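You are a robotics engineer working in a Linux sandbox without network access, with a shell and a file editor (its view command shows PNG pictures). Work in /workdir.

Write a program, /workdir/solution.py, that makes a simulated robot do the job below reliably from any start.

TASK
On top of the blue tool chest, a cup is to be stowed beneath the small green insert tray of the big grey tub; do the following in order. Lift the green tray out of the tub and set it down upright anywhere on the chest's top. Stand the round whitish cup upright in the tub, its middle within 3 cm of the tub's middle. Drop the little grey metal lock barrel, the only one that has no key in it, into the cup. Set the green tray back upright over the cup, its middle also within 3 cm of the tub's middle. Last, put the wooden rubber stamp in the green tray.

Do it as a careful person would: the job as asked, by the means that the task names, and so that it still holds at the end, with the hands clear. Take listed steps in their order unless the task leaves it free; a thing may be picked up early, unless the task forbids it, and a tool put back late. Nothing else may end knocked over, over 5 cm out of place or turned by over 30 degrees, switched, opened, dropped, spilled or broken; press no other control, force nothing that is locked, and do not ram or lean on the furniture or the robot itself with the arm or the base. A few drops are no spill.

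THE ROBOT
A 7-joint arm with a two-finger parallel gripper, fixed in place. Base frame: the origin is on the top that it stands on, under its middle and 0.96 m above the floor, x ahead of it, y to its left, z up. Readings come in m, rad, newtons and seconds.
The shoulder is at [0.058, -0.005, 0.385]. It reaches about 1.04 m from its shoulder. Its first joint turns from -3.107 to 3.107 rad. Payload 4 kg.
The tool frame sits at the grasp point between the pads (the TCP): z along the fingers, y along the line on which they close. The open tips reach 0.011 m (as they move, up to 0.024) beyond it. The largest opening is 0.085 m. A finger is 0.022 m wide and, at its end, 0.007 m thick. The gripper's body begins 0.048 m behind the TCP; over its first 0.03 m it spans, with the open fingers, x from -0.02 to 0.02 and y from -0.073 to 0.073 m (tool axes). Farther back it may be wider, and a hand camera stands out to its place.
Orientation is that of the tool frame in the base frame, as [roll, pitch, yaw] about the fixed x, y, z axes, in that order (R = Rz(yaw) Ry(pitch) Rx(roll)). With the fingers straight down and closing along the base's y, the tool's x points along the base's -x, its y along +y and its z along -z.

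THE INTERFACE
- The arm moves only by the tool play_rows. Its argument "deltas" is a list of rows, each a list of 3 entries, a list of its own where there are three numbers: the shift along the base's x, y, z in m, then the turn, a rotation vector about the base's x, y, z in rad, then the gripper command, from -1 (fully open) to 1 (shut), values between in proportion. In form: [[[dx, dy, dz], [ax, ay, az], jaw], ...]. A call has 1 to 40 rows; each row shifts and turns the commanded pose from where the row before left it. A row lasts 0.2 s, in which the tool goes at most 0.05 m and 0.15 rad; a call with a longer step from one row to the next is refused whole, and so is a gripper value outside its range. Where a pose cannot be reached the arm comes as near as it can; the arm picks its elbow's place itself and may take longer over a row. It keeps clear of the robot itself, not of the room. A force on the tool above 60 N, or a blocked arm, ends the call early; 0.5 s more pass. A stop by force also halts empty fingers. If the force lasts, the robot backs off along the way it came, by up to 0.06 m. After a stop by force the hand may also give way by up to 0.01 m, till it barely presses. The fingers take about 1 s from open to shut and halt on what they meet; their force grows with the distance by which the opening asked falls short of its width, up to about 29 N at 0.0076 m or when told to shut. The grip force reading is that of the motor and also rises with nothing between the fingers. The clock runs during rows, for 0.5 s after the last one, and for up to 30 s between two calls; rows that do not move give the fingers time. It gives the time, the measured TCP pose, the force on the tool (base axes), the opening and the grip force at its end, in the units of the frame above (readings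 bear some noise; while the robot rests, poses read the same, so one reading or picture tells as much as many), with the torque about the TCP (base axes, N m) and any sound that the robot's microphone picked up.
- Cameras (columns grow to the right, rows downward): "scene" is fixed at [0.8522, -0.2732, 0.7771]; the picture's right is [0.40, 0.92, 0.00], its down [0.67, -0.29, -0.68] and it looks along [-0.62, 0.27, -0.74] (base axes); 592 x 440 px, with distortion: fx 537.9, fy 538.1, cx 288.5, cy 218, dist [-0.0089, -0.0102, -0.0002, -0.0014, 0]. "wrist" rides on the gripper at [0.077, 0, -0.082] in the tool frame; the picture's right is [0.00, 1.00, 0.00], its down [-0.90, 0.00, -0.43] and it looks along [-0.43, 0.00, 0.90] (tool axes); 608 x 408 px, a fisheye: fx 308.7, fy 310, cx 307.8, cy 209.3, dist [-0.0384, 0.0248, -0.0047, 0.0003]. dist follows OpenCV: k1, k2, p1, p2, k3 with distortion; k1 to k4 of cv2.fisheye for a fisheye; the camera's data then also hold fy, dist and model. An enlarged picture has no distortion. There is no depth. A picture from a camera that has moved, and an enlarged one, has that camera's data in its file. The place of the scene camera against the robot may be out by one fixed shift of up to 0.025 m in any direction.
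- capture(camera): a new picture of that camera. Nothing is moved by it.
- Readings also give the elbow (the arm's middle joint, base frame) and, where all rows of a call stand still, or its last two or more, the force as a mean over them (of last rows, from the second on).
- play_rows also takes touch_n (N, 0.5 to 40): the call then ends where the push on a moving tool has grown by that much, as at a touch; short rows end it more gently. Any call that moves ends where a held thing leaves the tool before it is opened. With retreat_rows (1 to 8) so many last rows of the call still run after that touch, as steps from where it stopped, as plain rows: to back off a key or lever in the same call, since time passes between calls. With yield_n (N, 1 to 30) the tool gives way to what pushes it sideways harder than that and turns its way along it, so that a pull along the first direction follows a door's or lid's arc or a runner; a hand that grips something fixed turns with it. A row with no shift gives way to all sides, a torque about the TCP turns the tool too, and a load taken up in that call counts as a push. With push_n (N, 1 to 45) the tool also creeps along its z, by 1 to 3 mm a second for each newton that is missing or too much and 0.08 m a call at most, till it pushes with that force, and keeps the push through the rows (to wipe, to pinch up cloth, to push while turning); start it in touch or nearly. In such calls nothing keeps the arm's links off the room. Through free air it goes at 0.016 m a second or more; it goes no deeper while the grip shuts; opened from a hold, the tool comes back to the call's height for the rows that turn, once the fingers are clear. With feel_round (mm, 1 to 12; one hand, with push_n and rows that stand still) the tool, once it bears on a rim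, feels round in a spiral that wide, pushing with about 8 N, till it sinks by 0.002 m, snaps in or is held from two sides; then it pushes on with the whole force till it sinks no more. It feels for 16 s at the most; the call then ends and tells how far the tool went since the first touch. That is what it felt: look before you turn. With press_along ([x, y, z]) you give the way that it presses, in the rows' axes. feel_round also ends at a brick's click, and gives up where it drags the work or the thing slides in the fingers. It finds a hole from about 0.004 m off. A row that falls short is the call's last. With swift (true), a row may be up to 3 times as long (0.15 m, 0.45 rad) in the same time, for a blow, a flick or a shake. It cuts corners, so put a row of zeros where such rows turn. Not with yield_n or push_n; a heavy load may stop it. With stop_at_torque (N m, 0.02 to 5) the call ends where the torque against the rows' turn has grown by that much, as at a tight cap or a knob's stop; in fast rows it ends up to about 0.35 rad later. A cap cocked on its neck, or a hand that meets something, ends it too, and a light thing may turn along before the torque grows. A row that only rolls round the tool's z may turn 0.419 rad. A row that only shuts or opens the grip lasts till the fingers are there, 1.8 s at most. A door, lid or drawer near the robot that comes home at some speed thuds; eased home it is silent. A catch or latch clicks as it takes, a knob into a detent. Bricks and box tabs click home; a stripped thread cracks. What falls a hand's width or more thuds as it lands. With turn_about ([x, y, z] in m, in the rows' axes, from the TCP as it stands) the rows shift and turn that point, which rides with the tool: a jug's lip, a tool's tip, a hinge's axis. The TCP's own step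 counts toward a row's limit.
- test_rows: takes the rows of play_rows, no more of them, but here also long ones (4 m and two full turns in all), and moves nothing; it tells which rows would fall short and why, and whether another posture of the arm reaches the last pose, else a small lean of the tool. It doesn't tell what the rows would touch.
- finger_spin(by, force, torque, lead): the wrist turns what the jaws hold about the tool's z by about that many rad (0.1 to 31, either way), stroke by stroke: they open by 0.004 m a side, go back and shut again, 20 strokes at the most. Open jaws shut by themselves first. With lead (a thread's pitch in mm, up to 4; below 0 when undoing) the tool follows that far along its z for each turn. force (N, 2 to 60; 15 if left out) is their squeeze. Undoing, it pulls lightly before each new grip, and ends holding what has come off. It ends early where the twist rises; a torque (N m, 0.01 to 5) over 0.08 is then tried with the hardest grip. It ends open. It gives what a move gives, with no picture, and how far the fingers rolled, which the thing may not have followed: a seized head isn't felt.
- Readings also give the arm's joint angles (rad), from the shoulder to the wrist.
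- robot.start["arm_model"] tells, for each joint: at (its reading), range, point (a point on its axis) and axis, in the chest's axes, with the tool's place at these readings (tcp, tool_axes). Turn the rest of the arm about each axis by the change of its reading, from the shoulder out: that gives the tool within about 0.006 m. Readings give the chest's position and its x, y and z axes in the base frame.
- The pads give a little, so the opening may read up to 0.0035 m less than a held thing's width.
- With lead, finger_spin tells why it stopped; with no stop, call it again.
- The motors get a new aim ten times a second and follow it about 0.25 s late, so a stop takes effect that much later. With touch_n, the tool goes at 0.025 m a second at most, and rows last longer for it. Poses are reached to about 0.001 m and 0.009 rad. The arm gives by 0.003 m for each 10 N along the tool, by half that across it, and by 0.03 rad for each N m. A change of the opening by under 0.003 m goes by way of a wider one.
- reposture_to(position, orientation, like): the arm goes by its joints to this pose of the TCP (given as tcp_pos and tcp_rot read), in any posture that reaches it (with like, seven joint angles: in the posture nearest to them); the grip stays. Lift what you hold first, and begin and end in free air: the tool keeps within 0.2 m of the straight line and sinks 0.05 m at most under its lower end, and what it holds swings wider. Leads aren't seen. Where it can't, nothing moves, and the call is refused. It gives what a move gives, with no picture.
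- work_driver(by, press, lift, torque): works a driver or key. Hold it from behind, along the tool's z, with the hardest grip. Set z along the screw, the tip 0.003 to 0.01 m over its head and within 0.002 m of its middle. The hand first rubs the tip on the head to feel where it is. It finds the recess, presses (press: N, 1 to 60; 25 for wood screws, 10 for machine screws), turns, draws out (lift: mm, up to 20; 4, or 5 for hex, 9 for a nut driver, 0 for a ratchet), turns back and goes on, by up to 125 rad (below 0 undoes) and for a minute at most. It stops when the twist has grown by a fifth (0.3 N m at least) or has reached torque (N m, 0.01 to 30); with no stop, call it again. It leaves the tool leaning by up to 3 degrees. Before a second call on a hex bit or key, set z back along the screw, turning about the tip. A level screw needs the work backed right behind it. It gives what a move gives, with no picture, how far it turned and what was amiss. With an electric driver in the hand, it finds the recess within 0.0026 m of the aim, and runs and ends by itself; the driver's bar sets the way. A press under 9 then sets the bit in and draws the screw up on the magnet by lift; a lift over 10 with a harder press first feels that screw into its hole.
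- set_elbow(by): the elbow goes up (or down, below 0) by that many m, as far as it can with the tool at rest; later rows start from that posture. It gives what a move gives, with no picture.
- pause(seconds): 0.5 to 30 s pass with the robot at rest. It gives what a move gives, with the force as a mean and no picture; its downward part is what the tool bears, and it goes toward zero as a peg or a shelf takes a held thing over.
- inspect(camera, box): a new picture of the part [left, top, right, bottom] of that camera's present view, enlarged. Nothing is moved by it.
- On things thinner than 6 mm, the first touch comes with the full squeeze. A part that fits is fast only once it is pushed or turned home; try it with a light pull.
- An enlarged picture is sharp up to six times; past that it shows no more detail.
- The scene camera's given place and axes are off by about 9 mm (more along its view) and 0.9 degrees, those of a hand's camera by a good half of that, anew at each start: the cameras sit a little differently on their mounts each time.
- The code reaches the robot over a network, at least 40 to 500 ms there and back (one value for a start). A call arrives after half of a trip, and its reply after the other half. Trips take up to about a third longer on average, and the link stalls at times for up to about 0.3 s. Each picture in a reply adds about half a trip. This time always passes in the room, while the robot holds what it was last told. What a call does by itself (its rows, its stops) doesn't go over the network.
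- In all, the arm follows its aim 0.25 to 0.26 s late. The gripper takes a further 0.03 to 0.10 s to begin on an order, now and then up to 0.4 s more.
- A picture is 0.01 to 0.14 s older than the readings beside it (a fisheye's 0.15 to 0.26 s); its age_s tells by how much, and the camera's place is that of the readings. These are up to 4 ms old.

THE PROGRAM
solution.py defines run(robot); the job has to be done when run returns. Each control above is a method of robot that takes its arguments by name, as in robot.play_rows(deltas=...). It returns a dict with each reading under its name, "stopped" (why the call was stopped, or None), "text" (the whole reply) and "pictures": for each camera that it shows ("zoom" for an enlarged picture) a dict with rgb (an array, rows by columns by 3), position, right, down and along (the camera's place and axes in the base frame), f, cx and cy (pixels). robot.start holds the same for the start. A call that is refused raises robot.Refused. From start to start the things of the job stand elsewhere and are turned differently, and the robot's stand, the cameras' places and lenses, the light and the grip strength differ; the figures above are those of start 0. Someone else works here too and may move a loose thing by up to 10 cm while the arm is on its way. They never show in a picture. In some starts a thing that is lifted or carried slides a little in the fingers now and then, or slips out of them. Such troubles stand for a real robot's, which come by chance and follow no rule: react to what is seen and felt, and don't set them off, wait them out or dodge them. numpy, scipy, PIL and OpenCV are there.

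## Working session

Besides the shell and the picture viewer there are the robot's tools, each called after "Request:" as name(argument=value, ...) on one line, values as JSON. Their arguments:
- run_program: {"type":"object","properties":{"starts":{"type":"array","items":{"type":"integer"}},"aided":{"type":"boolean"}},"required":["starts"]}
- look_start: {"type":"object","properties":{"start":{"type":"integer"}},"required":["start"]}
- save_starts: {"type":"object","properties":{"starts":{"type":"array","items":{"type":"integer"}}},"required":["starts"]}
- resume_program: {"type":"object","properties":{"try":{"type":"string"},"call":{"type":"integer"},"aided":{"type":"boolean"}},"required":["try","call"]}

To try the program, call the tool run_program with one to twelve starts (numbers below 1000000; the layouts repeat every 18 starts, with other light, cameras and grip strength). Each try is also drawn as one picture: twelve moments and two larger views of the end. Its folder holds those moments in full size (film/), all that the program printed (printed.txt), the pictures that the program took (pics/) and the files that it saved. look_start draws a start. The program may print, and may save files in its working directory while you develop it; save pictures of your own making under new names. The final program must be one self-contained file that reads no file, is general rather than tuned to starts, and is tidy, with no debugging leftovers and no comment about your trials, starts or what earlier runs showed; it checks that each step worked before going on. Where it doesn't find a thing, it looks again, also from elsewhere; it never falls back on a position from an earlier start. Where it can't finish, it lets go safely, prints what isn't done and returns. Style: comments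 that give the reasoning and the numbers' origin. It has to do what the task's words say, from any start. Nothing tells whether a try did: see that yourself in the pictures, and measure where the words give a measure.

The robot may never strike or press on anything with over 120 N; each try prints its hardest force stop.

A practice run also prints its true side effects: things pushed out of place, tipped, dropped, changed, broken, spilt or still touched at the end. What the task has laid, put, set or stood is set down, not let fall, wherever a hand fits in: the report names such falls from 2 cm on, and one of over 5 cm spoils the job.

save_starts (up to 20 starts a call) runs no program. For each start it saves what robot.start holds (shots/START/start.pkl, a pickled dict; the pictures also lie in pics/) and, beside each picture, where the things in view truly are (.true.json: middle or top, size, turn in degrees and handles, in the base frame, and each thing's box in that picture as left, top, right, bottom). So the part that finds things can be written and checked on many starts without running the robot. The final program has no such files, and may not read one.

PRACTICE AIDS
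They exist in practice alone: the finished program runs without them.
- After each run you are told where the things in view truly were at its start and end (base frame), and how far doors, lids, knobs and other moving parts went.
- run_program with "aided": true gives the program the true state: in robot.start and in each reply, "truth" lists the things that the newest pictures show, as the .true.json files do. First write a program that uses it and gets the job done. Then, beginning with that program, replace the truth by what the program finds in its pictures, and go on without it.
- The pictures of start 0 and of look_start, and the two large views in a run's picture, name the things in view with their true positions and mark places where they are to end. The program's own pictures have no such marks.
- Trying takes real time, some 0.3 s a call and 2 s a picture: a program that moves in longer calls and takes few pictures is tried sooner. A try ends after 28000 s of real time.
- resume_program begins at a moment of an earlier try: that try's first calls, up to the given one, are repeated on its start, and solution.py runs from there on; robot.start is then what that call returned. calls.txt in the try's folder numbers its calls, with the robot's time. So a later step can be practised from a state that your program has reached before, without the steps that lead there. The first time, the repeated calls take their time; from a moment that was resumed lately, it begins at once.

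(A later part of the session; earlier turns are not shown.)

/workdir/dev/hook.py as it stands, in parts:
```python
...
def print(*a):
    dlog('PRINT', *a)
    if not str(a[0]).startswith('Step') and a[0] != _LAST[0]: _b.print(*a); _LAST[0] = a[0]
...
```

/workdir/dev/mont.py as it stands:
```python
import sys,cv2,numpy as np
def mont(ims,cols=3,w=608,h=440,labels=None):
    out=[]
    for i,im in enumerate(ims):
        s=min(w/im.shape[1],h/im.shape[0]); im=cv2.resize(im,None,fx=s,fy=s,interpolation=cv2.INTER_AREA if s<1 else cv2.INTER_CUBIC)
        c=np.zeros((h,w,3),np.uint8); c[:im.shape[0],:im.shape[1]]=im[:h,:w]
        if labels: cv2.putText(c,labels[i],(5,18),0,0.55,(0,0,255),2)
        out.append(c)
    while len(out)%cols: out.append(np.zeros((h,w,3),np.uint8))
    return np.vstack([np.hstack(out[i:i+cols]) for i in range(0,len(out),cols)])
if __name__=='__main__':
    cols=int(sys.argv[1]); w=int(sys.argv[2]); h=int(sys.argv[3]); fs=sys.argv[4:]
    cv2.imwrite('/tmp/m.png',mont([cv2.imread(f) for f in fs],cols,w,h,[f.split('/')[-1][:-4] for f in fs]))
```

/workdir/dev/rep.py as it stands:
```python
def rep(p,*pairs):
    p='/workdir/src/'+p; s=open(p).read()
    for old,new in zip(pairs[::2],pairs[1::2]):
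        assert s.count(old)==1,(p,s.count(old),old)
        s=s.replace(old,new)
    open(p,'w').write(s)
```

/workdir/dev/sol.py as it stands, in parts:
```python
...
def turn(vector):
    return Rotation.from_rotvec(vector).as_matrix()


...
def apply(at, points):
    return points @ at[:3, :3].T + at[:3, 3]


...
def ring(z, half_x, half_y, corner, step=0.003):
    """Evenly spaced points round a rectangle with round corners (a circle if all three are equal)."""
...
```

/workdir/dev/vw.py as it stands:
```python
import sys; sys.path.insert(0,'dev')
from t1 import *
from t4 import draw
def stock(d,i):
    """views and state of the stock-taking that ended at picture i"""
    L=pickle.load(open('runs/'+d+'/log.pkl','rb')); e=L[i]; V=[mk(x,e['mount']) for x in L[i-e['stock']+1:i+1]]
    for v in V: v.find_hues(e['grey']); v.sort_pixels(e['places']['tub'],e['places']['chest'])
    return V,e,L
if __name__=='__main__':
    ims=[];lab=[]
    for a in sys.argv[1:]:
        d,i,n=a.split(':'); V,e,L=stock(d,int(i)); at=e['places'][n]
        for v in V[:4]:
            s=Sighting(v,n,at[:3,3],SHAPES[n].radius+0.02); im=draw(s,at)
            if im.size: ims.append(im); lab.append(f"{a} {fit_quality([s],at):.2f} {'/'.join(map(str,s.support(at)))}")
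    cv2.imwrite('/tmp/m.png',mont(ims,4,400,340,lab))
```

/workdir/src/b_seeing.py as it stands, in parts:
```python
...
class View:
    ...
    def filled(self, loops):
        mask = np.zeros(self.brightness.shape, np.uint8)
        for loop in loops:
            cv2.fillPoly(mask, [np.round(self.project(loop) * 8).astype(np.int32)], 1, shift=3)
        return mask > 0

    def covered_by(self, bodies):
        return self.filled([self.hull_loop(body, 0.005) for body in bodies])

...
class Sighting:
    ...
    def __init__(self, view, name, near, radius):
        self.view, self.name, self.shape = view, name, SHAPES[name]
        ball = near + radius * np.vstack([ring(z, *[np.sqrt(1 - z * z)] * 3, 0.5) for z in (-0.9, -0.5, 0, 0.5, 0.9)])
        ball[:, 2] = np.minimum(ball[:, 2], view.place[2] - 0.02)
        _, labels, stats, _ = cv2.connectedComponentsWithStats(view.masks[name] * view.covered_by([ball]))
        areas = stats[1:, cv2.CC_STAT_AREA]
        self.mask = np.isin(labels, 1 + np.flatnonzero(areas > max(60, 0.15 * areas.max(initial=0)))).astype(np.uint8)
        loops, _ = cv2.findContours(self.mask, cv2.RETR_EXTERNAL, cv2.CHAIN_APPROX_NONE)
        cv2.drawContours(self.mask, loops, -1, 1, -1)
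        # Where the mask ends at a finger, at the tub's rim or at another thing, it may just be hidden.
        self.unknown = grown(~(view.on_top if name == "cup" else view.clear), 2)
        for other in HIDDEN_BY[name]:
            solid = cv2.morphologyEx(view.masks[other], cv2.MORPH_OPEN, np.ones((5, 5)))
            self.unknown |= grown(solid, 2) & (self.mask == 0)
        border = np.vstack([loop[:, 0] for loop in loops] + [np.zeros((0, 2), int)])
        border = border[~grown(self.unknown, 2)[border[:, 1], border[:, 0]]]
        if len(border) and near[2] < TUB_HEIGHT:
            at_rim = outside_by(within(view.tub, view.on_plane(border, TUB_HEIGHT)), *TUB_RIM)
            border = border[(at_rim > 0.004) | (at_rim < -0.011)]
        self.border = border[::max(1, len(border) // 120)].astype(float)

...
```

```bash
cd /workdir && cat src/e_arm.py
```

```text
# ---------------------------------------------------------------- the arm

class Trouble(Exception):
    """A step did not go as planned. The next round looks afresh."""


class Slipped(Trouble):
    """The thing is no longer in the fingers."""


class Stuck(Exception):
    """The job cannot be finished."""


class Arm:
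    EMPTY = 0.0012  # shut on nothing the opening reads 0; the thinnest wall, the tray's, reads 0.0026

    def __init__(self, robot):
        self.robot, self.reading = robot, robot.start
        self.opening, self.holding = FULL_OPENING, False

    @property
    def tool(self):
        return pose(self.reading["tcp_pos"], Rotation.from_euler("xyz", self.reading["tcp_rot"]).as_matrix())

    @property
    def jaw(self):
        return 1 - 2 * self.opening / FULL_OPENING

    def rows(self, tools, step, swing):
        """Rows from the measured pose on, so that errors of following never add up."""
        rows = []
        for start, end in zip([self.tool] + tools, tools):
            shift, spin = end[:3, 3] - start[:3, 3], turn_vector(end[:3, :3] @ start[:3, :3].T)
            count = int(np.ceil(max(np.linalg.norm(shift) / step, np.linalg.norm(spin) / swing, 1e-9)))
            rows += [[(shift / count).tolist(), (spin / count).tolist(), self.jaw]] * count
        return rows

    def play(self, rows, **stops):
        """Play the rows; gives whether a force or a block has ended them early."""
        for first in range(0, len(rows), 40):
            self.reading = self.robot.play_rows(deltas=rows[first:first + 40], **stops)
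            stopped = self.reading["stopped"] or ""
            if (self.holding and self.reading["width"] < self.EMPTY) or "left the tool" in stopped:
                self.holding = False
                raise Slipped("it slipped from the fingers")
            if stopped:
                return True
        return False

    def rest(self, count):
        return [[[0, 0, 0], [0, 0, 0], self.jaw]] * count

    def move(self, tools):
        """Go through free air. Two rows of rest at the end let the arm, and so the next picture, catch up."""
        if self.play(self.rows(tools, 0.03, 0.14) + self.rest(2)):
            raise Trouble("the arm met something on its way")
        if np.linalg.norm((self.tool - tools[-1])[:3, 3]) > 0.01:
            raise Trouble("the arm fell short")

    def feel(self, tool):
        """Go at 2 cm a second till a push of 3 N (the readings' noise is 0.5 N); gives whether there was one."""
        return self.play(self.rows([tool], 0.004, 0.05) + self.rest(2), touch_n=3)

    def set_fingers(self, opening):
        """Seven rows cover the fingers' second of travel and their delay of up to 0.4 s."""
        self.opening, self.holding = opening, False
        self.play(self.rest(7))

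    def can_follow(self, tools):
        rows = self.rows(tools, 1, 1.5)
        return "would fall short" not in self.robot.test_rows(deltas=rows)["text"]
```

```bash
cd /workdir && cat src/f_job.py; cat dev/build.py
```

```text
# ---------------------------------------------------------------- looking round

def camera_over(place, heading, height):
    """The upright tool pose that puts the hand camera (77 mm out along the tool's x) over a place."""
    return pose([*place[:2], height], turn(heading * Z) @ DOWN) @ pose(-0.077 * X)


class Workplace:
    """What is known of the chest's top, and the ways of finding it out and getting about over it."""

    def __init__(self, arm):
        self.arm = arm
        self.mount, self.grey = np.zeros(6), None
        self.places = {}  # the last known pose of each thing, also while it is hidden
        self.found = set()  # the things whose places the last look round has confirmed
        self.barrel_holder = None

    def points_of(self, but=()):
        """Surface points of all that the hand or a carried thing has to keep clear of."""
        shapes = dict(SHAPES, tub=TUB)
        return np.vstack(STAND_PARTS + [apply(at, LIP if name == "chest" else shapes[name].skin)
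                                        for name, at in self.places.items() if name not in but])

    def travel(self, tool, opening):
        """Take the empty hand there with its tips above the tub's height, wherever things may have got to."""
        self.arm.opening = opening
        heights = np.maximum(skyline(self.points_of()), TUB_HEIGHT) + 0.015
        tools = route(self.arm.tool, tool, hand_skin(opening), heights)
        self.arm.move(tools[:-1:2] + [tools[-1], tool])

    def look(self):
        picture = self.arm.robot.capture(camera="wrist")["pictures"]["wrist"]
        view = View(picture, self.arm.tool, self.arm.reading["width"], self.mount)
        view.find_clear_part()
        return view

    def look_from(self, tool):
        self.travel(tool, FULL_OPENING)  # wide open, the fingers hide the least
        return self.look()

    def sort_pixels(self, views):
        for view in views:
            view.find_hues(self.grey)
            view.sort_pixels(self.places["tub"], self.places["chest"])

    def lookouts(self):
        """Two places that show the tub's inside and the mat beside it, then four more to look again from.

        The camera looks 25 degrees back under the hand and sees only 13 degrees the other way, so it
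        stands near the far edge of what it is to show.
        """
        tub, chest = self.places["tub"], self.places["chest"]
        across = chest[:3, 1] * np.sign(chest[:3, 1] @ (chest - tub)[:3, 3])
        heading, ahead = np.arctan2(across[1], across[0]), chest[:3, 0]
        side = chest[:3, 3] + ahead * (ahead @ (tub - chest)[:3, 3]) + across * (CHEST_HALF[1] - 0.04)
        lookouts = [camera_over(tub[:3, 3] - 0.05 * across, heading + np.pi, 0.28), camera_over(side, heading, 0.28),
                    camera_over(tub[:3, 3] + 0.1 * ahead, yaw_of(chest), 0.25),
                    camera_over(side + 0.12 * ahead - 0.07 * across, yaw_of(chest), 0.25)]
        cup = self.places.get("cup", tub)
        return lookouts + [camera_over(cup[:3, 3] + 0.02 * across, heading, 0.2),
                           camera_over(side - 0.1 * ahead, heading, 0.22)]

    def get_bearings(self):
        """Find tub and chest, calibrate the camera on the tub, and take stock."""
        # From 0.4 m up the camera covers some 0.5 m by 0.8 m, so these sweep the space before the robot.
        for place in ((0.5, 0), (0.5, 0.15), (0.5, -0.25), (0.4, 0.3), (0.7, 0)):
            views = [self.look_from(camera_over(place, 0, 0.32))]
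            if self.settle_on(views, *calibrate_height(views[0])):
                views += [self.look_from(tool) for tool in self.lookouts()[2::-1]]
                if self.settle_on(views, *calibrate_sideways(views, self.places["tub"], self.mount)):
                    return self.look_round(views)
            self.places.clear()
        raise Stuck("the tub was not found")

    def settle_on(self, views, tub, mount, quality):
        """Take over a calibration if it is good, and find the chest with it; gives whether it was good."""
        if quality < TUB_SEEN:
            return False
        self.mount, self.grey = mount, tub_grey(views, tub)
        for view in views:
            view.find_hues(self.grey)
        self.places.update(tub=tub, chest=search_chest(views))
        return True

    def look_round(self, views=None, closely=False):
        """Find everything anew; after trouble, or while a thing is missing or has fallen, look from more places."""
        views = views or [self.look_from(tool) for tool in
                          sorted(self.lookouts()[:2], key=lambda tool: gap_xy(tool, self.arm.tool))]
        self.take_stock(views)
        for first in (2, 4):
            fallen = any(not stands(self.places[name]) for name in self.found - {"barrel"})
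            if len(self.found) < len(SHAPES) or (first == 2 and (closely or fallen or self.barrel_holder == "tub")):
                views += [self.look_from(tool) for tool in filter(in_reach, self.lookouts()[first:first + 2])]
                self.take_stock(views)

    def take_stock(self, views):
        tub, _, quality = fit_tub(views, self.places["tub"], self.mount, calibrate=False)
        if quality < TUB_SEEN:
            moved, _, better = fit_tub(views, search_tub(views), self.mount, calibrate=False)
            tub = moved if better > quality else tub
        self.places["tub"] = tub
        self.sort_pixels(views)
        # What the tray was put over cannot be seen; that the tray still rests at its height vouches for it.
        vouched = self.found & {"cup", "barrel"} if self.barrel_holder == "cup" else self.found & {"cup"}
        self.found = set()
        self.find("tray", views)
        if self.tray_on_cup():
            self.found |= vouched
        for name in ("cup", "stamp"):
            if name not in self.found:
                self.find(name, views)
        if "barrel" not in self.found:
            self.find_barrel(views)

    def find(self, name, views):
        at, quality = refit_thing(name, views, self.places[name]) if stands(self.places.get(name)) else (None, 0.0)
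        if quality < SURE_FIT:
            at, quality = max((at, quality), search_thing(name, views, self.places), key=lambda fit: fit[1])
        if quality > FAIR_FIT:
            self.places[name] = at
            self.found.add(name)

    def find_barrel(self, views):
        holders = ["chest", "tub"] + [name for name in self.found & {"tray", "cup"} if stands(self.places[name])]
        best = 0.0
        for holder in holders:
            at, score = spot_barrel(views, holder, self.places, LYING + STANDING)
            if score > max(best, BARREL_SEEN[holder]):
                best, self.places["barrel"], self.barrel_holder = score, at, holder
                self.found.add("barrel")

    def check_on(self, name):
        """Look at a thing from where the hand is now; gives how far it is from where it was thought to be."""
        view, before = self.look(), self.places[name]
        self.sort_pixels([view])
        if name == "barrel":
            bare = bare_floor(view, self.barrel_holder, self.places).astype(np.float32)
            if sample(bare, view.project(apply(before, SHAPES[name].skin))).mean() < 0.85:
                return 0.0  # hidden from here; the closing fingers will tell
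            at, score = spot_barrel([view], self.barrel_holder, self.places, STANDING if stands(before) else LYING)
            there = score > BARREL_SEEN[self.barrel_holder]
        else:
            at, quality = refit_thing(name, [view], before)
            there = quality > FAIR_FIT
            # One close view leaves a fallen thing's pose partly open, so the pose from several stays while it fits.
            still = fit_quality(sightings_near(name, [view], before), before)
            if not stands(before) and still > max(FAIR_FIT, quality - 0.1):
                return 0.0
        if not there:
            raise Trouble("it is no longer where it was seen")
        self.places[name] = at
        return cKDTree(apply(before, SHAPES[name].corners)).query(apply(at, SHAPES[name].corners))[0].max()

    def rests_at(self, name, height):
        return name in self.found and abs(SHAPES[name].lowest(self.places[name]) - height) < 0.004

    def tray_on_cup(self):
        cup, tray = self.places.get("cup"), self.places.get("tray")
        return (stands(cup) and stands(tray) and self.rests_at("tray", SHAPES["cup"].highest(cup))
                and gap_xy(cup, tray) < CUP_RADIUS)

    def in_tray(self, name):
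        if not {name, "tray"} <= self.found:
            return False
        over_floor = SHAPES[name].lowest(np.linalg.inv(self.places["tray"]) @ self.places[name]) - FLOORS["tray"][0]
        return lies_over(self.places[name][:3, 3], "tray", self.places) and abs(over_floor) < 0.012


# ---------------------------------------------------------------- the job

class Job:
    SLIDE = 0.025  # a thing can sink this far in the fingers and still be held
    # The task allows 3 cm; what is left over covers the 4 mm that the camera may be out, several times.
    CUP_OFF, TRAY_OFF = 0.015, 0.02
    ROUNDS = 10  # for one step; a fallen cup alone can take four: clear, carry, roll up, centre

    def __init__(self, robot):
        self.arm = Arm(robot)
        self.place = Workplace(self.arm)
        self.set_down = set()  # the things that the hand has last let go of standing on something
        self.failed = {name: [] for name in SHAPES}  # grips that came to nothing

    # ------------------------------------------------------------ what holds

    def tray_parked(self):
        return "tray" in self.set_down and self.place.rests_at("tray", 0) and stands(self.place.places["tray"])

    def centred(self, name, allowed):
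        places = self.place.places
        return name in self.set_down and stands(places[name]) and gap_xy(places[name], places["tub"]) < allowed

    def cup_stowed(self):
        return self.place.rests_at("cup", FLOOR) and self.centred("cup", self.CUP_OFF)

    def barrel_in_cup(self):
        return "barrel" in self.place.found and self.place.barrel_holder == "cup"

    def tray_covers(self):
        return self.place.tray_on_cup() and self.centred("tray", self.TRAY_OFF)

    def stamp_stowed(self):
        return "stamp" in self.set_down and self.place.in_tray("stamp")

    def steps_left(self):
        """The steps from the first that does not hold on, each as its words, its thing and its goals."""
        steps = [("set the tray down on the chest", "tray", self.aside),
                 ("stand the cup in the tub", "cup", self.into_tub),
                 ("drop the barrel into the cup", "barrel", self.into_cup),
                 ("set the tray over the cup", "tray", self.onto_cup),
                 ("put the stamp in the tray", "stamp", self.into_tray)]
        holds = [self.tray_parked() or (self.cup_stowed() and self.barrel_in_cup()),
                 self.cup_stowed(), self.barrel_in_cup(), self.tray_covers(), self.stamp_stowed(), False]
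        return steps[holds.index(False):]

    # ------------------------------------------------------------ goals: each gives a function of the grip

    def turned(self, axes, count):
        return [turn((yaw_of(self.place.places["tub"]) + 2 * np.pi * k / count) * Z) @ axes for k in range(count)]

    def aside(self, name):
        """On the bare mat: upright, or if no grip allows that, as it lies, for a better grip next time."""
        at, chest, others = self.place.places[name], self.place.places["chest"], self.place.points_of(but=[name])
        spots = []
        if name != "barrel":
            spots += free_spots(name, self.turned(np.eye(3), 4 if name == "tray" else 12), at[:3, 3], chest, others)
        if name != "tray" and not stands(at):
            spots += [(spot, cost + 3)
                      for spot, cost in free_spots(name, self.turned(at[:3, :3], 8), at[:3, 3], chest, others)]
        return lambda grip: spots

    def into_tub(self, name):
        """Upright in the middle. Held by its ends, the cup is laid lengthwise instead, with room to tip it up."""
        middle = self.place.places["tub"][:3, 3] * [1, 1, 0]

        def goals(grip):
            if grip.width < CUP_RADIUS:
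                return [(pose(middle + (FLOOR + SHAPES[name].height / 2) * Z, axes), 0)
                        for axes in self.turned(np.eye(3), 24)]
            lying = [axes @ grip.held[:3, :3].T for axes in self.turned(turn(np.pi / 2 * Z) @ DOWN, 2)]
            return [(pose(middle + (FLOOR + CUP_RADIUS) * Z + 0.04 * axes[:, 2], axes), 2) for axes in lying]
        return goals

    def into_cup(self, name):
        """Fingers straight down, as deep in the cup as they fit, so that the barrel cannot bounce out."""
        middle, heights = self.place.places["cup"][:2, 3], np.arange(0.045, 0.07, 0.004)
        tools = [(pose([*middle, z], axes), 50 * (z - heights[0])) for axes in self.turned(DOWN, 8) for z in heights]
        return lambda grip: [(tool @ np.linalg.inv(grip.held), cost) for tool, cost in tools]

    def onto_cup(self, name):
        cup = self.place.places["cup"]
        middle = [*cup[:2, 3], SHAPES["cup"].highest(cup) + SHAPES[name].height / 2]
        return lambda grip: [(pose(middle, axes), 0) for axes in self.turned(np.eye(3), 2)]

    def into_tray(self, name):
        """Over the cup, where it cannot tip the tray. A stamp that has fallen over is laid in lengthwise."""
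        places, at = self.place.places, self.place.places[name]
        if stands(at):
            attitudes = self.turned(np.eye(3), 12)
        else:
            attitudes = self.turned(turn(-np.arctan2(at[1, 2], at[0, 2]) * Z) @ at[:3, :3], 2)
        floor = [*(places["tray"][:2, 3] + places["cup"][:2, 3]) / 2, SHAPES["tray"].lowest(places["tray"]) + FLOOR]
        return lambda grip: [(pose(floor - SHAPES[name].lowest(pose(axes=axes)) * Z, axes), 0) for axes in attitudes]

    # ------------------------------------------------------------ moving one thing

    def plan(self, name, goals, without=()):
        """The best grip and goal that the arm's own model also finds in reach, or None."""
        places, others = self.place.places, self.place.points_of(but=[name, *without])
        holder = places["tub"]
        if self.place.in_tray(name):
            # The light tray gives way to a finger that comes down its flared wall, so only its rim counts.
            holder = places["tray"]
            others = others[others[:, 2] > SHAPES["tray"].highest(holder) - 0.003]
        options = plans(name, places[name], holder, goals(name), others, self.failed[name])
        for grip, goal in itertools.islice(options, 12):
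            stops = [self.arm.tool, hover_over(grip.tool), grip.tool, goal @ grip.held]
            stops = [np.r_[arm_terms(stop), stop[2, 3]] for stop in stops]
            tools = [tool_from(terms[:-1], terms[-1])
                     for start, end in zip(stops, stops[1:]) for terms in np.linspace(start, end, 9)[1:]]
            if self.arm.can_follow(tools):
                return grip, goal
        return None

    def approach(self, name, goals, planned):
        """Bring the open fingers round the thing, looking at it on the way. Gives the grip and the goal."""
        for _ in range(4):
            grip, goal = planned
            self.place.travel(hover_over(grip.tool), grip.opening)
            if self.place.check_on(name) < 0.004:
                break
            planned = self.plan(name, goals)
            if planned is None:
                raise Trouble("no grip fits where it is now")
        else:
            raise Trouble("it does not keep still")
        # The first stage ends with the tips a finger's breadth short of the thing.
        ahead = within(grip.tool, apply(self.place.places[name], SHAPES[name].skin))[:, 2].min()
        short = min(tip_reach(grip.opening) + 0.012 - ahead, np.linalg.norm((self.arm.tool - grip.tool)[:3, 3]))
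        if self.arm.feel(backed_off(grip.tool, short)):
            raise Trouble("the hand touched something on its way down")
        if self.place.check_on(name) > 0.006:
            raise Trouble("it has been moved")
        if self.arm.feel(grip.tool) and np.linalg.norm((self.arm.tool - grip.tool)[:3, 3]) > 0.004:
            self.failed[name].append(grip.tool)
            raise Trouble("the fingers touched something before they were round it")
        return grip, goal

    def close_on(self, name, grip):
        self.arm.set_fingers(0)
        width = self.arm.reading["width"]
        least = 2 * BARREL_RADIUS if name == "barrel" else grip.width  # taken askew, it may turn in line
        if not max(Arm.EMPTY, least - 0.009) < width < grip.width + 0.009:
            self.arm.set_fingers(grip.opening)
            self.failed[name].append(grip.tool)
            raise Trouble(f"the fingers closed to {width * 1000:.0f} mm, not {grip.width * 1000:.0f} mm")
        self.arm.holding = True
        self.set_down.discard(name)

    def lift_off(self, name, grip):
        """Raise it by a centimetre, and out from under the tub's lip if it stands that close."""
        tub, points = self.place.places["tub"], apply(self.place.places[name], SHAPES[name].skin)
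        beside = outside_by(within(tub, points), *TUB_RIM)
        away = np.zeros(3)
        if self.place.rests_at(name, 0) and 0 < beside.mean() and beside.min() < 0.006:
            nearest = points[beside.argmin()]
            outward = [outside_by(within(tub, nearest + 1e-4 * axis), *TUB_RIM) - beside.min() for axis in (X, Y, Z)]
            away = np.array(outward) / 1e-4 * (0.006 - beside.min())
        return shifted(grip.tool, away + 0.01 * Z)

    def deliver(self, name, grip, start, goal, falls):
        """Carry the thing over the goal and lower it. Gives whether it has arrived there."""
        tool = goal @ grip.held
        load = within(grip.held, SHAPES[name].skin[::5])
        heights = skyline(self.place.points_of(but=[name])) + 0.01
        # The load is reckoned as if it had already slid as far down as it can. It comes down from 6 cm at the
        # least, so that even on a short way it is lifted well clear.
        body = np.vstack([hand_skin(grip.width), load + self.SLIDE * Z])
        tools = route(start, shifted(tool, 0.06 * Z), body, heights)
        self.arm.move([start] + tools[:-1:2] + tools[-1:])
        if falls:
            return not self.arm.feel(tool) or self.arm.tool[2, 3] < tool[2, 3] + 0.01
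        return self.arm.feel(shifted(tool, -0.012 * Z)) and self.arm.tool[2, 3] < tool[2, 3] + self.SLIDE + 0.005

    def move_thing(self, name, goals, planned):
        grip, goal = self.approach(name, goals, planned)
        self.close_on(name, grip)
        origin, opening = self.place.places[name], release_opening(name, grip)
        arrived = self.deliver(name, grip, self.lift_off(name, grip), goal, falls=goals == self.into_cup)
        if not arrived:
            goal = grip.tool @ np.linalg.inv(grip.held)
            self.deliver(name, grip, shifted(self.arm.tool, 0.01 * Z), goal, falls=False)
        self.arm.set_fingers(opening)
        self.place.places[name] = goal if arrived else origin
        if not arrived:
            raise Trouble("its place was not as it had looked, so it was put back")
        self.set_down.add(name)
        self.arm.move([hover_over(self.arm.tool)])

    def right_cup(self, tools):
        self.place.travel(hover_over(tools[0]), 0)
        if self.place.check_on("cup") > 0.006:
            raise Trouble("it has rolled on")
        touched = self.arm.feel(shifted(tools[0], -0.005 * Z))
        sunk = self.arm.tool[2, 3] - tools[0][2, 3]
        if not touched or sunk > 0.008:
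            raise Trouble("it was not under the fingers")
        self.set_down.discard("cup")
        self.arm.play(self.arm.rows([shifted(tool, sunk * Z) for tool in tools[1:-1]], 0.005, 0.05), push_n=2)
        self.arm.move([tools[-1], hover_over(tools[-1])])

    def withdraw(self):
        """Whatever went wrong: lower what is held till it rests, let go, and draw the fingers out."""
        if self.arm.holding:
            with contextlib.suppress(Slipped):
                self.arm.feel(shifted(self.arm.tool, -self.arm.tool[2, 3] * Z))
                self.arm.set_fingers(min(FULL_OPENING, self.arm.reading["width"] + 0.02))
        for _ in range(2):  # the robot may report a slip one move late, which cuts that move short
            with contextlib.suppress(Slipped):
                return self.arm.play(self.arm.rows([hover_over(self.arm.tool)], 0.015, 0.1))

    # ------------------------------------------------------------ one round

    def first_to_move(self, name, goals):
        """The thing itself, unless another lies in the tray that is to be moved, or strays in the tub."""
        places, found = self.place.places, self.place.found
        for other in sorted(found - {name} - ({"barrel"} if self.barrel_in_cup() else set())):
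            stray = other != "cup" and lies_over(places[other][:3, 3], "tub", places)
            if (name == "tray" and self.place.in_tray(other)) or (stray and goals in (self.into_tub, self.onto_cup)):
                name = other
                break
        # Against the cup's outside, the barrel is half hidden and out of the fingers' reach.
        if name == "barrel" and "cup" in found and gap_xy(places["barrel"], places["cup"]) < CUP_RADIUS + 0.02:
            return "cup"
        return name

    def work_on(self, name, goals):
        """Do the step; where it cannot be done as things lie, move something so that it can."""
        places = self.place.places
        if name not in self.place.found:
            if name not in places or not self.place.tray_on_cup():
                raise Trouble("it is nowhere to be seen")
            print(f"First the tray is set aside, in case the {name} has fallen under it.")
            self.work_on("tray", self.aside)
            return places.pop(name)  # only a thing that has been seen since is looked for there again
        at = places[name]
        in_tub = lies_over(at[:3, 3], "tub", places)
        # Rolling the cup up needs the hold of the tub's floor: on the mat its foot slides away.
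        if name == "cup" and in_tub and abs(tilt_of(at) - np.pi / 2) < 0.15:
            tools = righting_way(at, self.place.points_of(but=[name]))
            if tools:
                print("First the cup is stood up.")
                return self.right_cup(tools)
        # What has fallen into its place has not been set down there, so it is taken right out and put in anew.
        # That does not go for the barrel, which is to be dropped, or for a cup that has yet to be stood up.
        fell_in = (in_tub and name not in self.set_down and goals not in (self.aside, self.into_cup)
                   and (name != "cup" or stands(at)))
        first = self.first_to_move(name, goals)
        planned = self.plan(name, goals) if first == name and not fell_in else None
        if planned:
            return self.move_thing(name, goals, planned)
        for thing in itertools.chain([first], self.crowding(first)):
            planned = self.plan(thing, self.aside)
            if planned:
                print(f"First the {thing} is set aside.")
                return self.move_thing(thing, self.aside, planned)
        raise Trouble("no grip has room")

    def crowding(self, name):
        """The neighbours without which there would be a grip on the thing; with the tray, the cup under it can go."""
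        covered = ["cup"] if self.place.tray_on_cup() else []
        for other in sorted(self.place.found - {name, "barrel", *covered}):
            gone = [other, *covered] if other == "tray" else [other]
            if not (other == "tray" and self.place.in_tray(name)) and self.plan(name, self.aside, without=gone):
                yield other

    def carry_out(self):
        self.place.get_bearings()
        rounds = Counter()
        while self.steps_left():
            words, name, goals = self.steps_left()[0]
            rounds[words] += 1
            if rounds[words] > self.ROUNDS:
                raise Stuck(f"{self.ROUNDS} rounds did not suffice to {words}")
            print(f"Step: {words}.")
            try:
                self.work_on(name, goals)
                self.place.look_round()
            except Trouble as trouble:
                print(f"That did not work: {trouble}.")
                self.withdraw()
                self.place.look_round(closely=True)


def run(robot):
    job = Job(robot)
    try:
        job.carry_out()
        print("Done: the cup with the barrel is under the tray, and the stamp is in the tray.")
    except (Stuck, Trouble, robot.Refused) as reason:
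        with contextlib.suppress(Trouble, robot.Refused):
            job.withdraw()
        print(f"Stopped: {reason}. Not done: {'; '.join(words for words, _, _ in job.steps_left())}.")
import glob,sys
s=''.join(open(f).read() for f in sorted(glob.glob('/workdir/src/*.py')))
open('/workdir/dev/sol.py','w').write(s)
if len(sys.argv)>1:
    if sys.argv[1]!='final': s+=open('/workdir/dev/hook.py').read().replace('FAULTS = None','FAULTS = '+sys.argv[1])
    open('/workdir/solution.py','w').write(s)
```

```bash
cd /workdir && sed -n 85,205p src/b_seeing.py; cat dev/chk.py; cat dev/cups.py; cat dev/brief.sh; ls dev; ls
```

```text
    def find_clear_part(self):
        """The pixels that show the room: not the black corners, the picture's border or the fingers."""
        rows, columns = np.indices(self.brightness.shape)
        self.clear = np.hypot(columns - self.picture["cx"], rows - self.picture["cy"]) < self.picture["f"]
        self.clear[[0, 1, -2, -1]] = self.clear[:, [0, 1, -2, -1]] = False
        fingers = apply(self.tool, box_corners(hand_boxes(self.opening)[:12]))
        self.clear &= ~grown(self.covered_by(fingers), 4)

    def sees(self, pixels):
        return sample(self.clear.astype(np.float32), pixels) > 0.99

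    def top_map(self, image, z, xs, ys):
        """The image as it would lie on the plane at height z: one row for each y, one column for each x."""
        pixels = self.project(np.stack([*np.meshgrid(xs, ys), np.full((len(ys), len(xs)), z)], axis=-1))
        return sample(image.astype(np.float32), pixels), self.sees(pixels)

    def find_hues(self, grey):
        """Hues as logarithms of colour ratios against the tub's grey, which takes out light and cast."""
        red, green, blue = np.moveaxis(np.log((self.rgb + 4) / (grey + 4)), 2, 0)
        self.warmth, self.greenness = red - blue, green - (red + blue) / 2

    def sort_pixels(self, tub, chest):
        """Make a mask for each coloured thing. Each limit lies about halfway between two surfaces:

        greenness is 0.3 on the tray and under 0.08 on all else; warmth is 0.4 on the stamp's wood (0.25
        where it shines), 0.17 on the room's floor, -0.06 to 0.06 in the tub, -0.13 on the cup and under
        -0.5 on the blue lip. The cup has the mat's hue, but is at least half as bright again.
        """
        self.tub = tub
        self.on_tub = self.covered_by([apply(tub, TUB.corners)])
        stand = grown(self.covered_by([part[::7] for part in STAND_PARTS[:2]]), 4)
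        top = self.filled([apply(chest, ring(0, *CHEST_HALF, 0.001, 0.01))])
        self.on_mat = top & ~self.on_tub & ~stand & self.clear
        self.on_top = self.on_mat | (self.on_tub & self.clear)
        green = self.greenness > 0.13
        mat = self.brightness[self.on_mat & ~green]
        self.mat_brightness = np.percentile(mat, 40) if mat.size > 2000 else np.median(self.brightness) - 0.8
        wood = (self.warmth > np.where(self.on_top, 0.18, 0.28)) & (self.brightness > self.mat_brightness)
        # Where the cup is brighter than the tub, the camera washes out its hue by about this much.
        tub_brightness = np.median(self.brightness[self.on_tub]) if self.on_tub.any() else np.inf
        washed = 0.1 * np.maximum(0, self.brightness - tub_brightness)
        cool = (self.warmth < np.where(self.on_tub, washed - 0.1, -0.06)) & (self.warmth > -0.3)
        white = cool & ~grown(green, 1) & (self.brightness > self.mat_brightness + 0.4) & self.on_top
        self.masks = {name: cv2.morphologyEx((mask & self.clear).astype(np.uint8), cv2.MORPH_OPEN, np.ones((3, 3)))
                      for name, mask in (("tray", green), ("stamp", wood), ("cup", white))}
        # The cup's rim shows as a thin line that is brighter than both its sides.
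        self.ridges = cv2.morphologyEx(self.brightness, cv2.MORPH_TOPHAT, np.ones((7, 7)))

    def hidden_by_tub(self, points):
        local, eye = within(self.tub, points), within(self.tub, self.place)
        rim = TUB_HEIGHT / 2
        to_rim = (eye - local) * ((rim - local[:, 2]) / np.maximum(eye[2] - local[:, 2], 1e-3))[:, None]
        inside = outside_by(local, *TUB_MOUTH) < 0
        behind_wall = outside_by(local + to_rim, *TUB_MOUTH) > -0.002
        behind_tub = np.min([outside_by(local + k * to_rim, *TUB_RIM) for k in (0.3, 0.6, 1)], axis=0) < 0.002
        return (local[:, 2] < rim) & np.where(inside, behind_wall, behind_tub)


# ---------------------------------------------------------------- tub, chest and the camera's mount

MAP_STEP = 0.0025
MAP_X, MAP_Y = np.arange(-0.3, 0.9, MAP_STEP), np.arange(-0.6, 0.6, MAP_STEP)  # all that is in easy reach
TUB_SEEN = 0.7  # the rim's true place has 0.85 or more of its edge points met


def best_match(layers, points, weights_at, yaws):
    """Slide and turn a pattern of points over top maps; gives the level pose where it scores highest."""
    half = int(np.linalg.norm(points[:, :2], axis=1).max() / MAP_STEP) + 2
    best = (-np.inf, None)
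    for yaw in yaws:
        cells = np.round(points @ turn(yaw * Z).T / MAP_STEP).astype(int) + half
        score = 0
        for layer, weights in zip(layers, weights_at(yaw)):
            pattern = np.zeros((2 * half + 1,) * 2, np.float32)
            np.add.at(pattern, (cells[:, 1], cells[:, 0]), weights)
            score = score + cv2.filter2D(layer, -1, pattern, borderType=cv2.BORDER_CONSTANT)
        row, column = np.unravel_index(score.argmax(), score.shape)
        if score[row, column] > best[0]:
            best = (score[row, column], level((MAP_X[column], MAP_Y[row], 0), yaw))
    return best[1]


def search_tub(views):
    """The rough pose of the tub: where edges run the right way all round a rim of its size and height."""
    layers = np.zeros((2, len(MAP_Y), len(MAP_X)), np.float32)
    for view in views:
        image, seen = view.top_map(view.brightness, TUB_HEIGHT, MAP_X, MAP_Y)
        slope = cv2.Sobel(image, -1, 1, 0) + 1j * cv2.Sobel(image, -1, 0, 1)
        # Doubling the angle makes an edge count alike whichever of its sides is the bright one.
        edge = slope ** 2 / (np.abs(slope) ** 2 + 0.2 ** 2) * ~grown(~seen, 2)
        layers += [cv2.GaussianBlur(part.astype(np.float32), (0, 0), 1.2) for part in (edge.real, edge.imag)]
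    rim = ring(0, *np.mean([TUB_RIM, TUB_MOUTH], axis=0))
    facing = np.arctan2(*loop_normals(rim[:, :2]).T[::-1])
    found = best_match(layers, rim, lambda yaw: (np.cos(2 * (facing + yaw)), np.sin(2 * (facing + yaw))),
                       np.radians(np.arange(-90, 90, 3)))
    return shifted(found, TUB_HEIGHT / 2 * Z)


def fit_tub(views, tub, mount, calibrate):
    """Fit the rim's two edges to the pictures. Gives the tub, the mount and the share of edge points met.

    With `calibrate` the camera's mount is fitted as well. Views at different turns of the hand tell
    the two apart, since an error of the mount turns with the hand while the tub stays.
    """
    edges = [(ring(TUB_HEIGHT / 2, *TUB_RIM, 0.005), -1), (ring(TUB_HEIGHT / 2, *TUB_MOUTH, 0.005), 1)]
    # The mount is off by some 5 mm and half a degree; the tub's x, y and yaw are free.
    stiffness = 1 / np.array([0.005] * 3 + [0.009] * 3 + [1] * 3) * ([1] * 9 if calibrate else [1e6] * 6 + [1] * 3)
    for reach in (12, 10, 7, 5, 3, 3, 3):
        steps = np.arange(-reach, reach + 0.1, 0.5)
        slopes, misses, looked_at = [np.zeros((0, 9))], [np.zeros(0)], 0
        for view, (edge, sign) in itertools.product(views, edges):
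            points = apply(tub, edge)
            pixels = view.project(points)
            normals = loop_normals(pixels)
            lines = pixels[:, None] + steps[:, None] * normals[:, None]
            # The rim faces the light, so it is brighter than what lies on either side of it.
            rise = sign * np.gradient(sample(view.brightness, lines), 0.5, axis=1)
            peak = rise.argmax(axis=1)
            seen = view.sees(lines).all(axis=1)
            met = seen & (rise.max(axis=1) > 0.025) & (peak > 0) & (peak < len(steps) - 1)
import sys; sys.path.insert(0,'dev')
from vw import *
ims=[];lab=[]
for a in sys.argv[1:]:
    d,i,n=a.split(':'); i=int(i); L=pickle.load(open('runs/'+d+'/log.pkl','rb')); e=[x for x in L[:i] if 'stock' in x][-1]
    v=mk(L[i],e['mount']); v.find_hues(e['grey']); v.sort_pixels(e['places']['tub'],e['places']['chest']); b=e['places'][n]
    at,q=refit_thing(n,[v],b); s=Sighting(v,n,b[:3,3],SHAPES[n].radius+0.02)
    ims+=[draw(s,b,crop=False),draw(s,at,crop=False)]; lab+=[a+' before %.2f'%fit_quality([s],b),'after %.2f'%q]
cv2.imwrite('/tmp/m.png',mont(ims,2,760,510,lab))
"""Last look into the open cup of each try (needs only pics/), for checking the barrel by eye."""
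import sys,glob,json; sys.path.insert(0,'dev')
import cv2,numpy as np
from mont import mont
ims=[];lab=[]
for d in sorted(sum([glob.glob('runs/%s_*'%a) for a in sys.argv[1:]],[]),key=lambda d:int(d.split('start')[1])):
    best=None
    for f in sorted(glob.glob(d+'/pics/*_wrist.json'),key=lambda f:int(f.split('/')[-1].split('_')[0]))[1:]:
        j=json.load(open(f)); j=j.get('camera',j); p=np.array(j['position']); A=np.c_[j['right'],j['down'],j['along']]
        if p[2]<0.34 or abs(p[0]-0.395)>0.03 or A[1,0]**2>0.1 or A[1,2]>0: continue
        c=np.array([p[0],p[1]-0.05,0.04]); l=(c-p)@A; r=np.hypot(*l[:2]); s=np.arctan2(r,l[2])/r*j.get('f',j.get('fx'))
        x,y=int(j['cx']+s*l[0]),int(j['cy']+s*l[1]); im=cv2.imread(f[:-4]+'png')[y-50:y+50,x-55:x+55]
        m=im[35:65,40:70].reshape(-1,3).astype(float); g=np.log(m[:,1]+4)-(np.log(m[:,0]+4)+np.log(m[:,2]+4))/2
        e=im[5:95,5:105].reshape(-1,3).astype(float); ge=np.log(e[:,1]+4)-(np.log(e[:,0]+4)+np.log(e[:,2]+4))/2
        if np.mean(ge>0.15)<0.15: best=(cv2.resize(im,None,fx=3,fy=3,interpolation=cv2.INTER_CUBIC),f.split('/')[-1][:3])
    ims.append(best[0] if best else np.zeros((300,330,3),np.uint8)); lab.append(d[5:]+' '+(best[1] if best else '-'))
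cv2.imwrite('/tmp/m.png',mont(ims,4,275,250,lab))
#!/bin/bash
# brief.sh run pattern-to-start lines
awk "/$2/{f=1} f" runs/$1/log.txt | grep -v "spot_barrel\|fit_tub\|  tub \|refit_thing\|picture\|PRINT Step" | grep "${4:-.}" | cut -c1-190 | head -${3:-30}
after.py
aided_v1.py
bar.py
bchk.py
breg.py
brief.sh
build.py
c_barrel_old.py
cal0.py
chk.py
col.py
col2.py
col3.py
cups.py
exp1.py
geo.py
grid.py
hook.py
mc.py
mont.py
mounts.pkl
moves.py
p1.py
p2.py
p3.py
p4.py
p5.py
reg.py
reg2.py
reg3.py
rep.py
setups.pkl
slides.py
sol.py
summ.py
t1.py
t10.py
t2.py
t3.py
t4.py
t5.py
t6.py
t7.py
t8.py
t9.py
vw.py
dev
pics
runs
shots
solution.py
src
start0
```

```bash
cd /workdir && export OMP_NUM_THREADS=1 && python3 dev/build.py final && grep -n "check_on\|picture" runs/031_start0/log.txt | cut -c1-170 | sed -n 1,60p
```

```text
3:  [3] picture 0
7:  [5] picture 1
9:  [7] picture 2
11:  [9] picture 3
31:  [12] picture 4
35:  [14] picture 5
45:  [22] picture 6
47:  [24] picture 7
62:  [27] picture 8
66:  [29] picture 9
76:  [37] picture 10
78:  [39] picture 11
93:  [42] picture 12
97:  [44] picture 13
107:  [52] picture 14
109:  [54] picture 15
124:  [57] picture 16
128:  [59] picture 17
140:  [67] picture 18
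142:  [69] picture 19
156:  [71] picture 20
158:  [73] picture 21
173:  [76] picture 22
178:  [79] picture 23
180:  [81] picture 24
193:  [83] picture 25
195:  [85] picture 26
210:  [88] picture 27
215:  [91] picture 28
217:  [93] picture 29
230:  [95] picture 30
232:  [97] picture 31
247:  [100] picture 32
252:  [103] picture 33
254:  [105] picture 34
267:  [107] picture 35
269:  [109] picture 36
284:  [112] picture 37
289:  [115] picture 38
291:  [117] picture 39
304:  [119] picture 40
306:  [121] picture 41
321:  [124] picture 42
326:  [127] picture 43
328:  [129] picture 44
341:  [131] picture 45
343:  [133] picture 46
358:  [136] picture 47
363:  [139] picture 48
365:  [141] picture 49
378:  [143] picture 50
380:  [145] picture 51
395:  [148] picture 52
400:  [151] picture 53
402:  [153] picture 54
415:  [155] picture 55
417:  [157] picture 56
432:  [160] picture 57
437:  [163] picture 58
439:  [165] picture 59
```

```bash
cd /workdir && export OMP_NUM_THREADS=1 && sed -n 168,180p runs/031_start0/log.txt | cut -c1-200; cat dev/vw.py; python3 - <<'E'
import pickle
L=pickle.load(open('runs/031_start0/log.pkl','rb'))
print([(i,list(x.keys())[:3]) for i,x in enumerate(L)][25:40])
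E
```

```text
      stamp [0.528, -0.199, 0.039] yaw 17 tilt 0  ERR [1, -2, 0] true tilt 0
      barrel [0.399, 0.061, 0.015] yaw 48 tilt 90  ERR [1, -1, 1] true tilt 88
PRINT Step: set the tray over the cup.
PLAN tray onto_cup 0.0s grip [0.444, -0.095, 0.062] yaw -65 tilt 126 open 0.03 cost 2.00 goal [0.395, 0.057, 0.082] yaw 0 tilt 0 tool [0.464, 0.067, 0.1] yaw -86 tilt 151
  [75] t219.3 rows 16 tcp [0.4781, -0.1567, 0.1117] [3.117, 0.946, -1.126] w 0.0299 F [0.6, 0.5, -0.4]  
  [76] picture 22
    refit_thing tray q 0.50
PRINT That did not work: it is no longer where it was seen.
  [77] t221.4 rows 5 tcp [0.502, -0.2013, 0.1455] [3.117, 0.946, -1.126] w 0.0299 F [0.5, 0.3, 0.6]  
  [78] t225.3 rows 15 tcp [0.3941, -0.1397, 0.2818] [-3.142, 0.0, -1.574] w 0.0844 F [-0.2, 0.3, -0.2]  
  [79] picture 23
  [80] t231.8 rows 27 tcp [0.3946, 0.0305, 0.2791] [3.141, 0.002, 1.565] w 0.0844 F [-0.4, -0.1, -0.2]  
  [81] picture 24
import sys; sys.path.insert(0,'dev')
from t1 import *
from t4 import draw
def stock(d,i):
    """views and state of the stock-taking that ended at picture i"""
    L=pickle.load(open('runs/'+d+'/log.pkl','rb')); e=L[i]; V=[mk(x,e['mount']) for x in L[i-e['stock']+1:i+1]]
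    for v in V: v.find_hues(e['grey']); v.sort_pixels(e['places']['tub'],e['places']['chest'])
    return V,e,L
if __name__=='__main__':
    ims=[];lab=[]
    for a in sys.argv[1:]:
        d,i,n=a.split(':'); V,e,L=stock(d,int(i)); at=e['places'][n]
        for v in V[:4]:
            s=Sighting(v,n,at[:3,3],SHAPES[n].radius+0.02); im=draw(s,at)
            if im.size: ims.append(im); lab.append(f"{a} {fit_quality([s],at):.2f} {'/'.join(map(str,s.support(at)))}")
    cv2.imwrite('/tmp/m.png',mont(ims,4,400,340,lab))
[(25, ['tag', 'pic', 'truth']), (26, ['tag', 'pic', 'truth']), (27, ['tag', 'pic', 'truth']), (28, ['tag', 'pic', 'truth']), (29, ['tag', 'pic', 'truth']), (30, ['tag', 'pic', 'truth']), (31, ['tag', 'pic', 'truth']), (32, ['tag', 'pic', 'truth']), (33, ['tag', 'pic', 'truth']), (34, ['tag', 'pic', 'truth']), (35, ['tag', 'pic', 'truth']), (36, ['tag', 'pic', 'truth']), (37, ['tag', 'pic', 'truth']), (38, ['tag', 'pic', 'truth']), (39, ['tag', 'pic', 'truth'])]
```

```bash
cd /workdir && export OMP_NUM_THREADS=1 && python3 dev/chk.py 031_start0:22:tray
```

```text
(no output)
```

View /tmp/m.png

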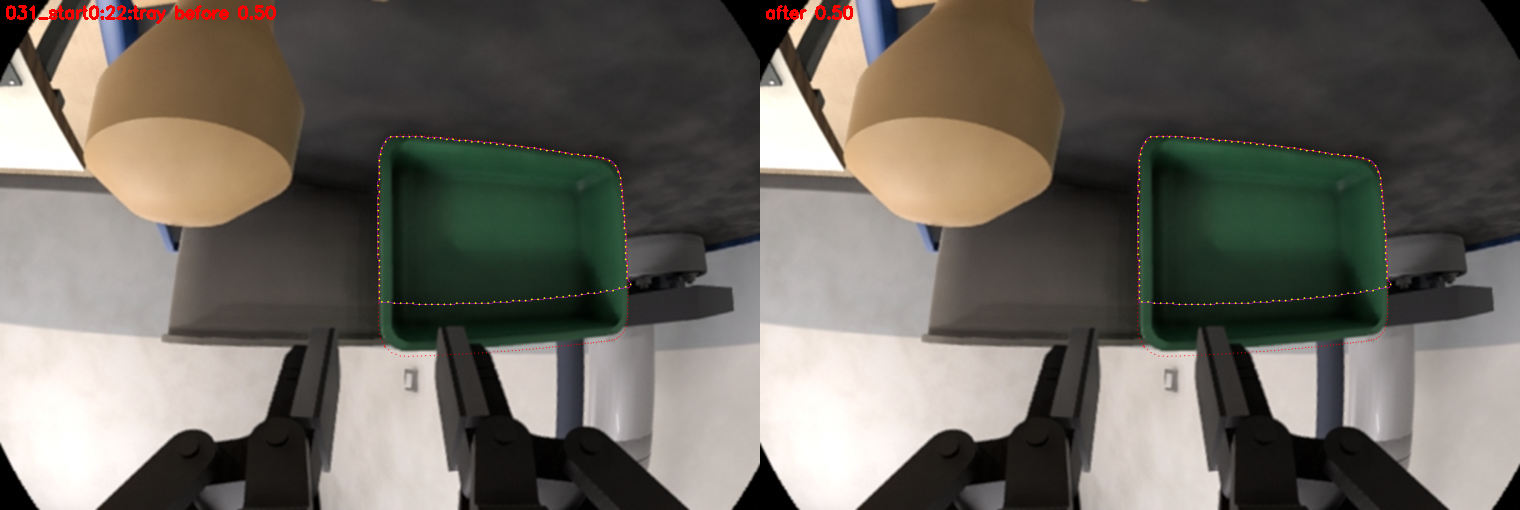

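```bash
cd /workdir && export OMP_NUM_THREADS=1 && cat dev/reg3.py && python3 - <<'E'
import sys; sys.path.insert(0,'dev')
from rep import rep
rep('src/b_seeing.py',
'''        ball = near + radius * np.vstack([ring(z, *[np.sqrt(1 - z * z)] * 3, 0.5) for z in (-0.9, -0.5, 0, 0.5, 0.9)])
        ball[:, 2] = np.minimum(ball[:, 2], view.place[2] - 0.02)
        _, labels, stats, _ = cv2.connectedComponentsWithStats(view.masks[name] * view.covered_by([ball]))
''',
'''        _, labels, stats, _ = cv2.connectedComponentsWithStats(view.masks[name] * view.around(near, radius))
''',
'''    def find_clear_part(self):
''',
'''    def around(self, place, radius):
        """The pixels whose lines of sight pass within that radius of a place."""
        distance = np.linalg.norm(place - self.place)
        ahead = (place - self.place) / distance
        side = np.cross(ahead, self.axes[:, 0])
        edge = turn(np.arcsin(min(radius / distance, 0.9)) * side / np.linalg.norm(side)) @ ahead
        return self.filled([self.place + Rotation.from_rotvec(np.arange(32)[:, None] * np.pi / 16 * ahead).apply(edge)])

    def find_clear_part(self):
''')
E
python3 dev/build.py && python3 dev/chk.py 031_start0:22:tray
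```

```text
import sys; sys.path.insert(0,'dev')
from vw import *
import sol
name=sys.argv[1]; ims=[];lab=[]
for a in sys.argv[2:]:
    d,i=a.split(':'); i=int(i); V,e,L=stock(d,i)
    t=[truth(x,name) for x in L[i-e['stock']+1:i+1] if truth(x,name)][-1]; c=np.array(t['centre'])
    for W in ([V[:2],V] if len(V)>2 else [V]):
        fits=[]; f=sol.fit_thing
        def g(*a): r=f(*a); fits.append(r); return r
        t0=time.time(); sol.fit_thing=g; at,q=sol.search_thing(name,W,e['places']); sol.fit_thing=f
        top=[]
        for x,y in sorted(fits,key=lambda x:-x[1]):
            if all(np.linalg.norm(x[:3,2]-z[:3,2])>0.3 for z,_ in top): top.append((x,y))
        print(a,len(W),'true',t['yaw'],t['tilt'],'got q %.2f'%q,np.round((at[:3,3]-c)*1000).tolist(),'yaw %.0f tilt %.0f'%(np.degrees(yaw_of(at)),np.degrees(tilt_of(at))),'|',['%.2f t%.0f a%.0f'%(y,np.degrees(tilt_of(x)),np.degrees(np.arctan2(x[1,2],x[0,2]))) for x,y in top[:4]],'%.0fs'%(time.time()-t0),flush=True)
    for v in V[:4]:
        s=Sighting(v,name,c,SHAPES[name].radius+0.03); im=draw(s,at)
        if im.size: ims.append(im); lab.append(f"{a[4:]} {fit_quality([s],at):.2f} {'/'.join(map(str,s.support(at)))}")
cv2.imwrite('/tmp/m.png',mont(ims,4,340,260,lab))Traceback (most recent call last):
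  File "<stdin>", line 3, in <module>
  File "/workdir/dev/rep.py", line 2, in rep
    p='/workdir/src/'+p; s=open(p).read()
                           ~~~~^^^
FileNotFoundError: [Errno 2] No such file or directory: '/workdir/src/src/b_seeing.py'
```

View /tmp/m.png

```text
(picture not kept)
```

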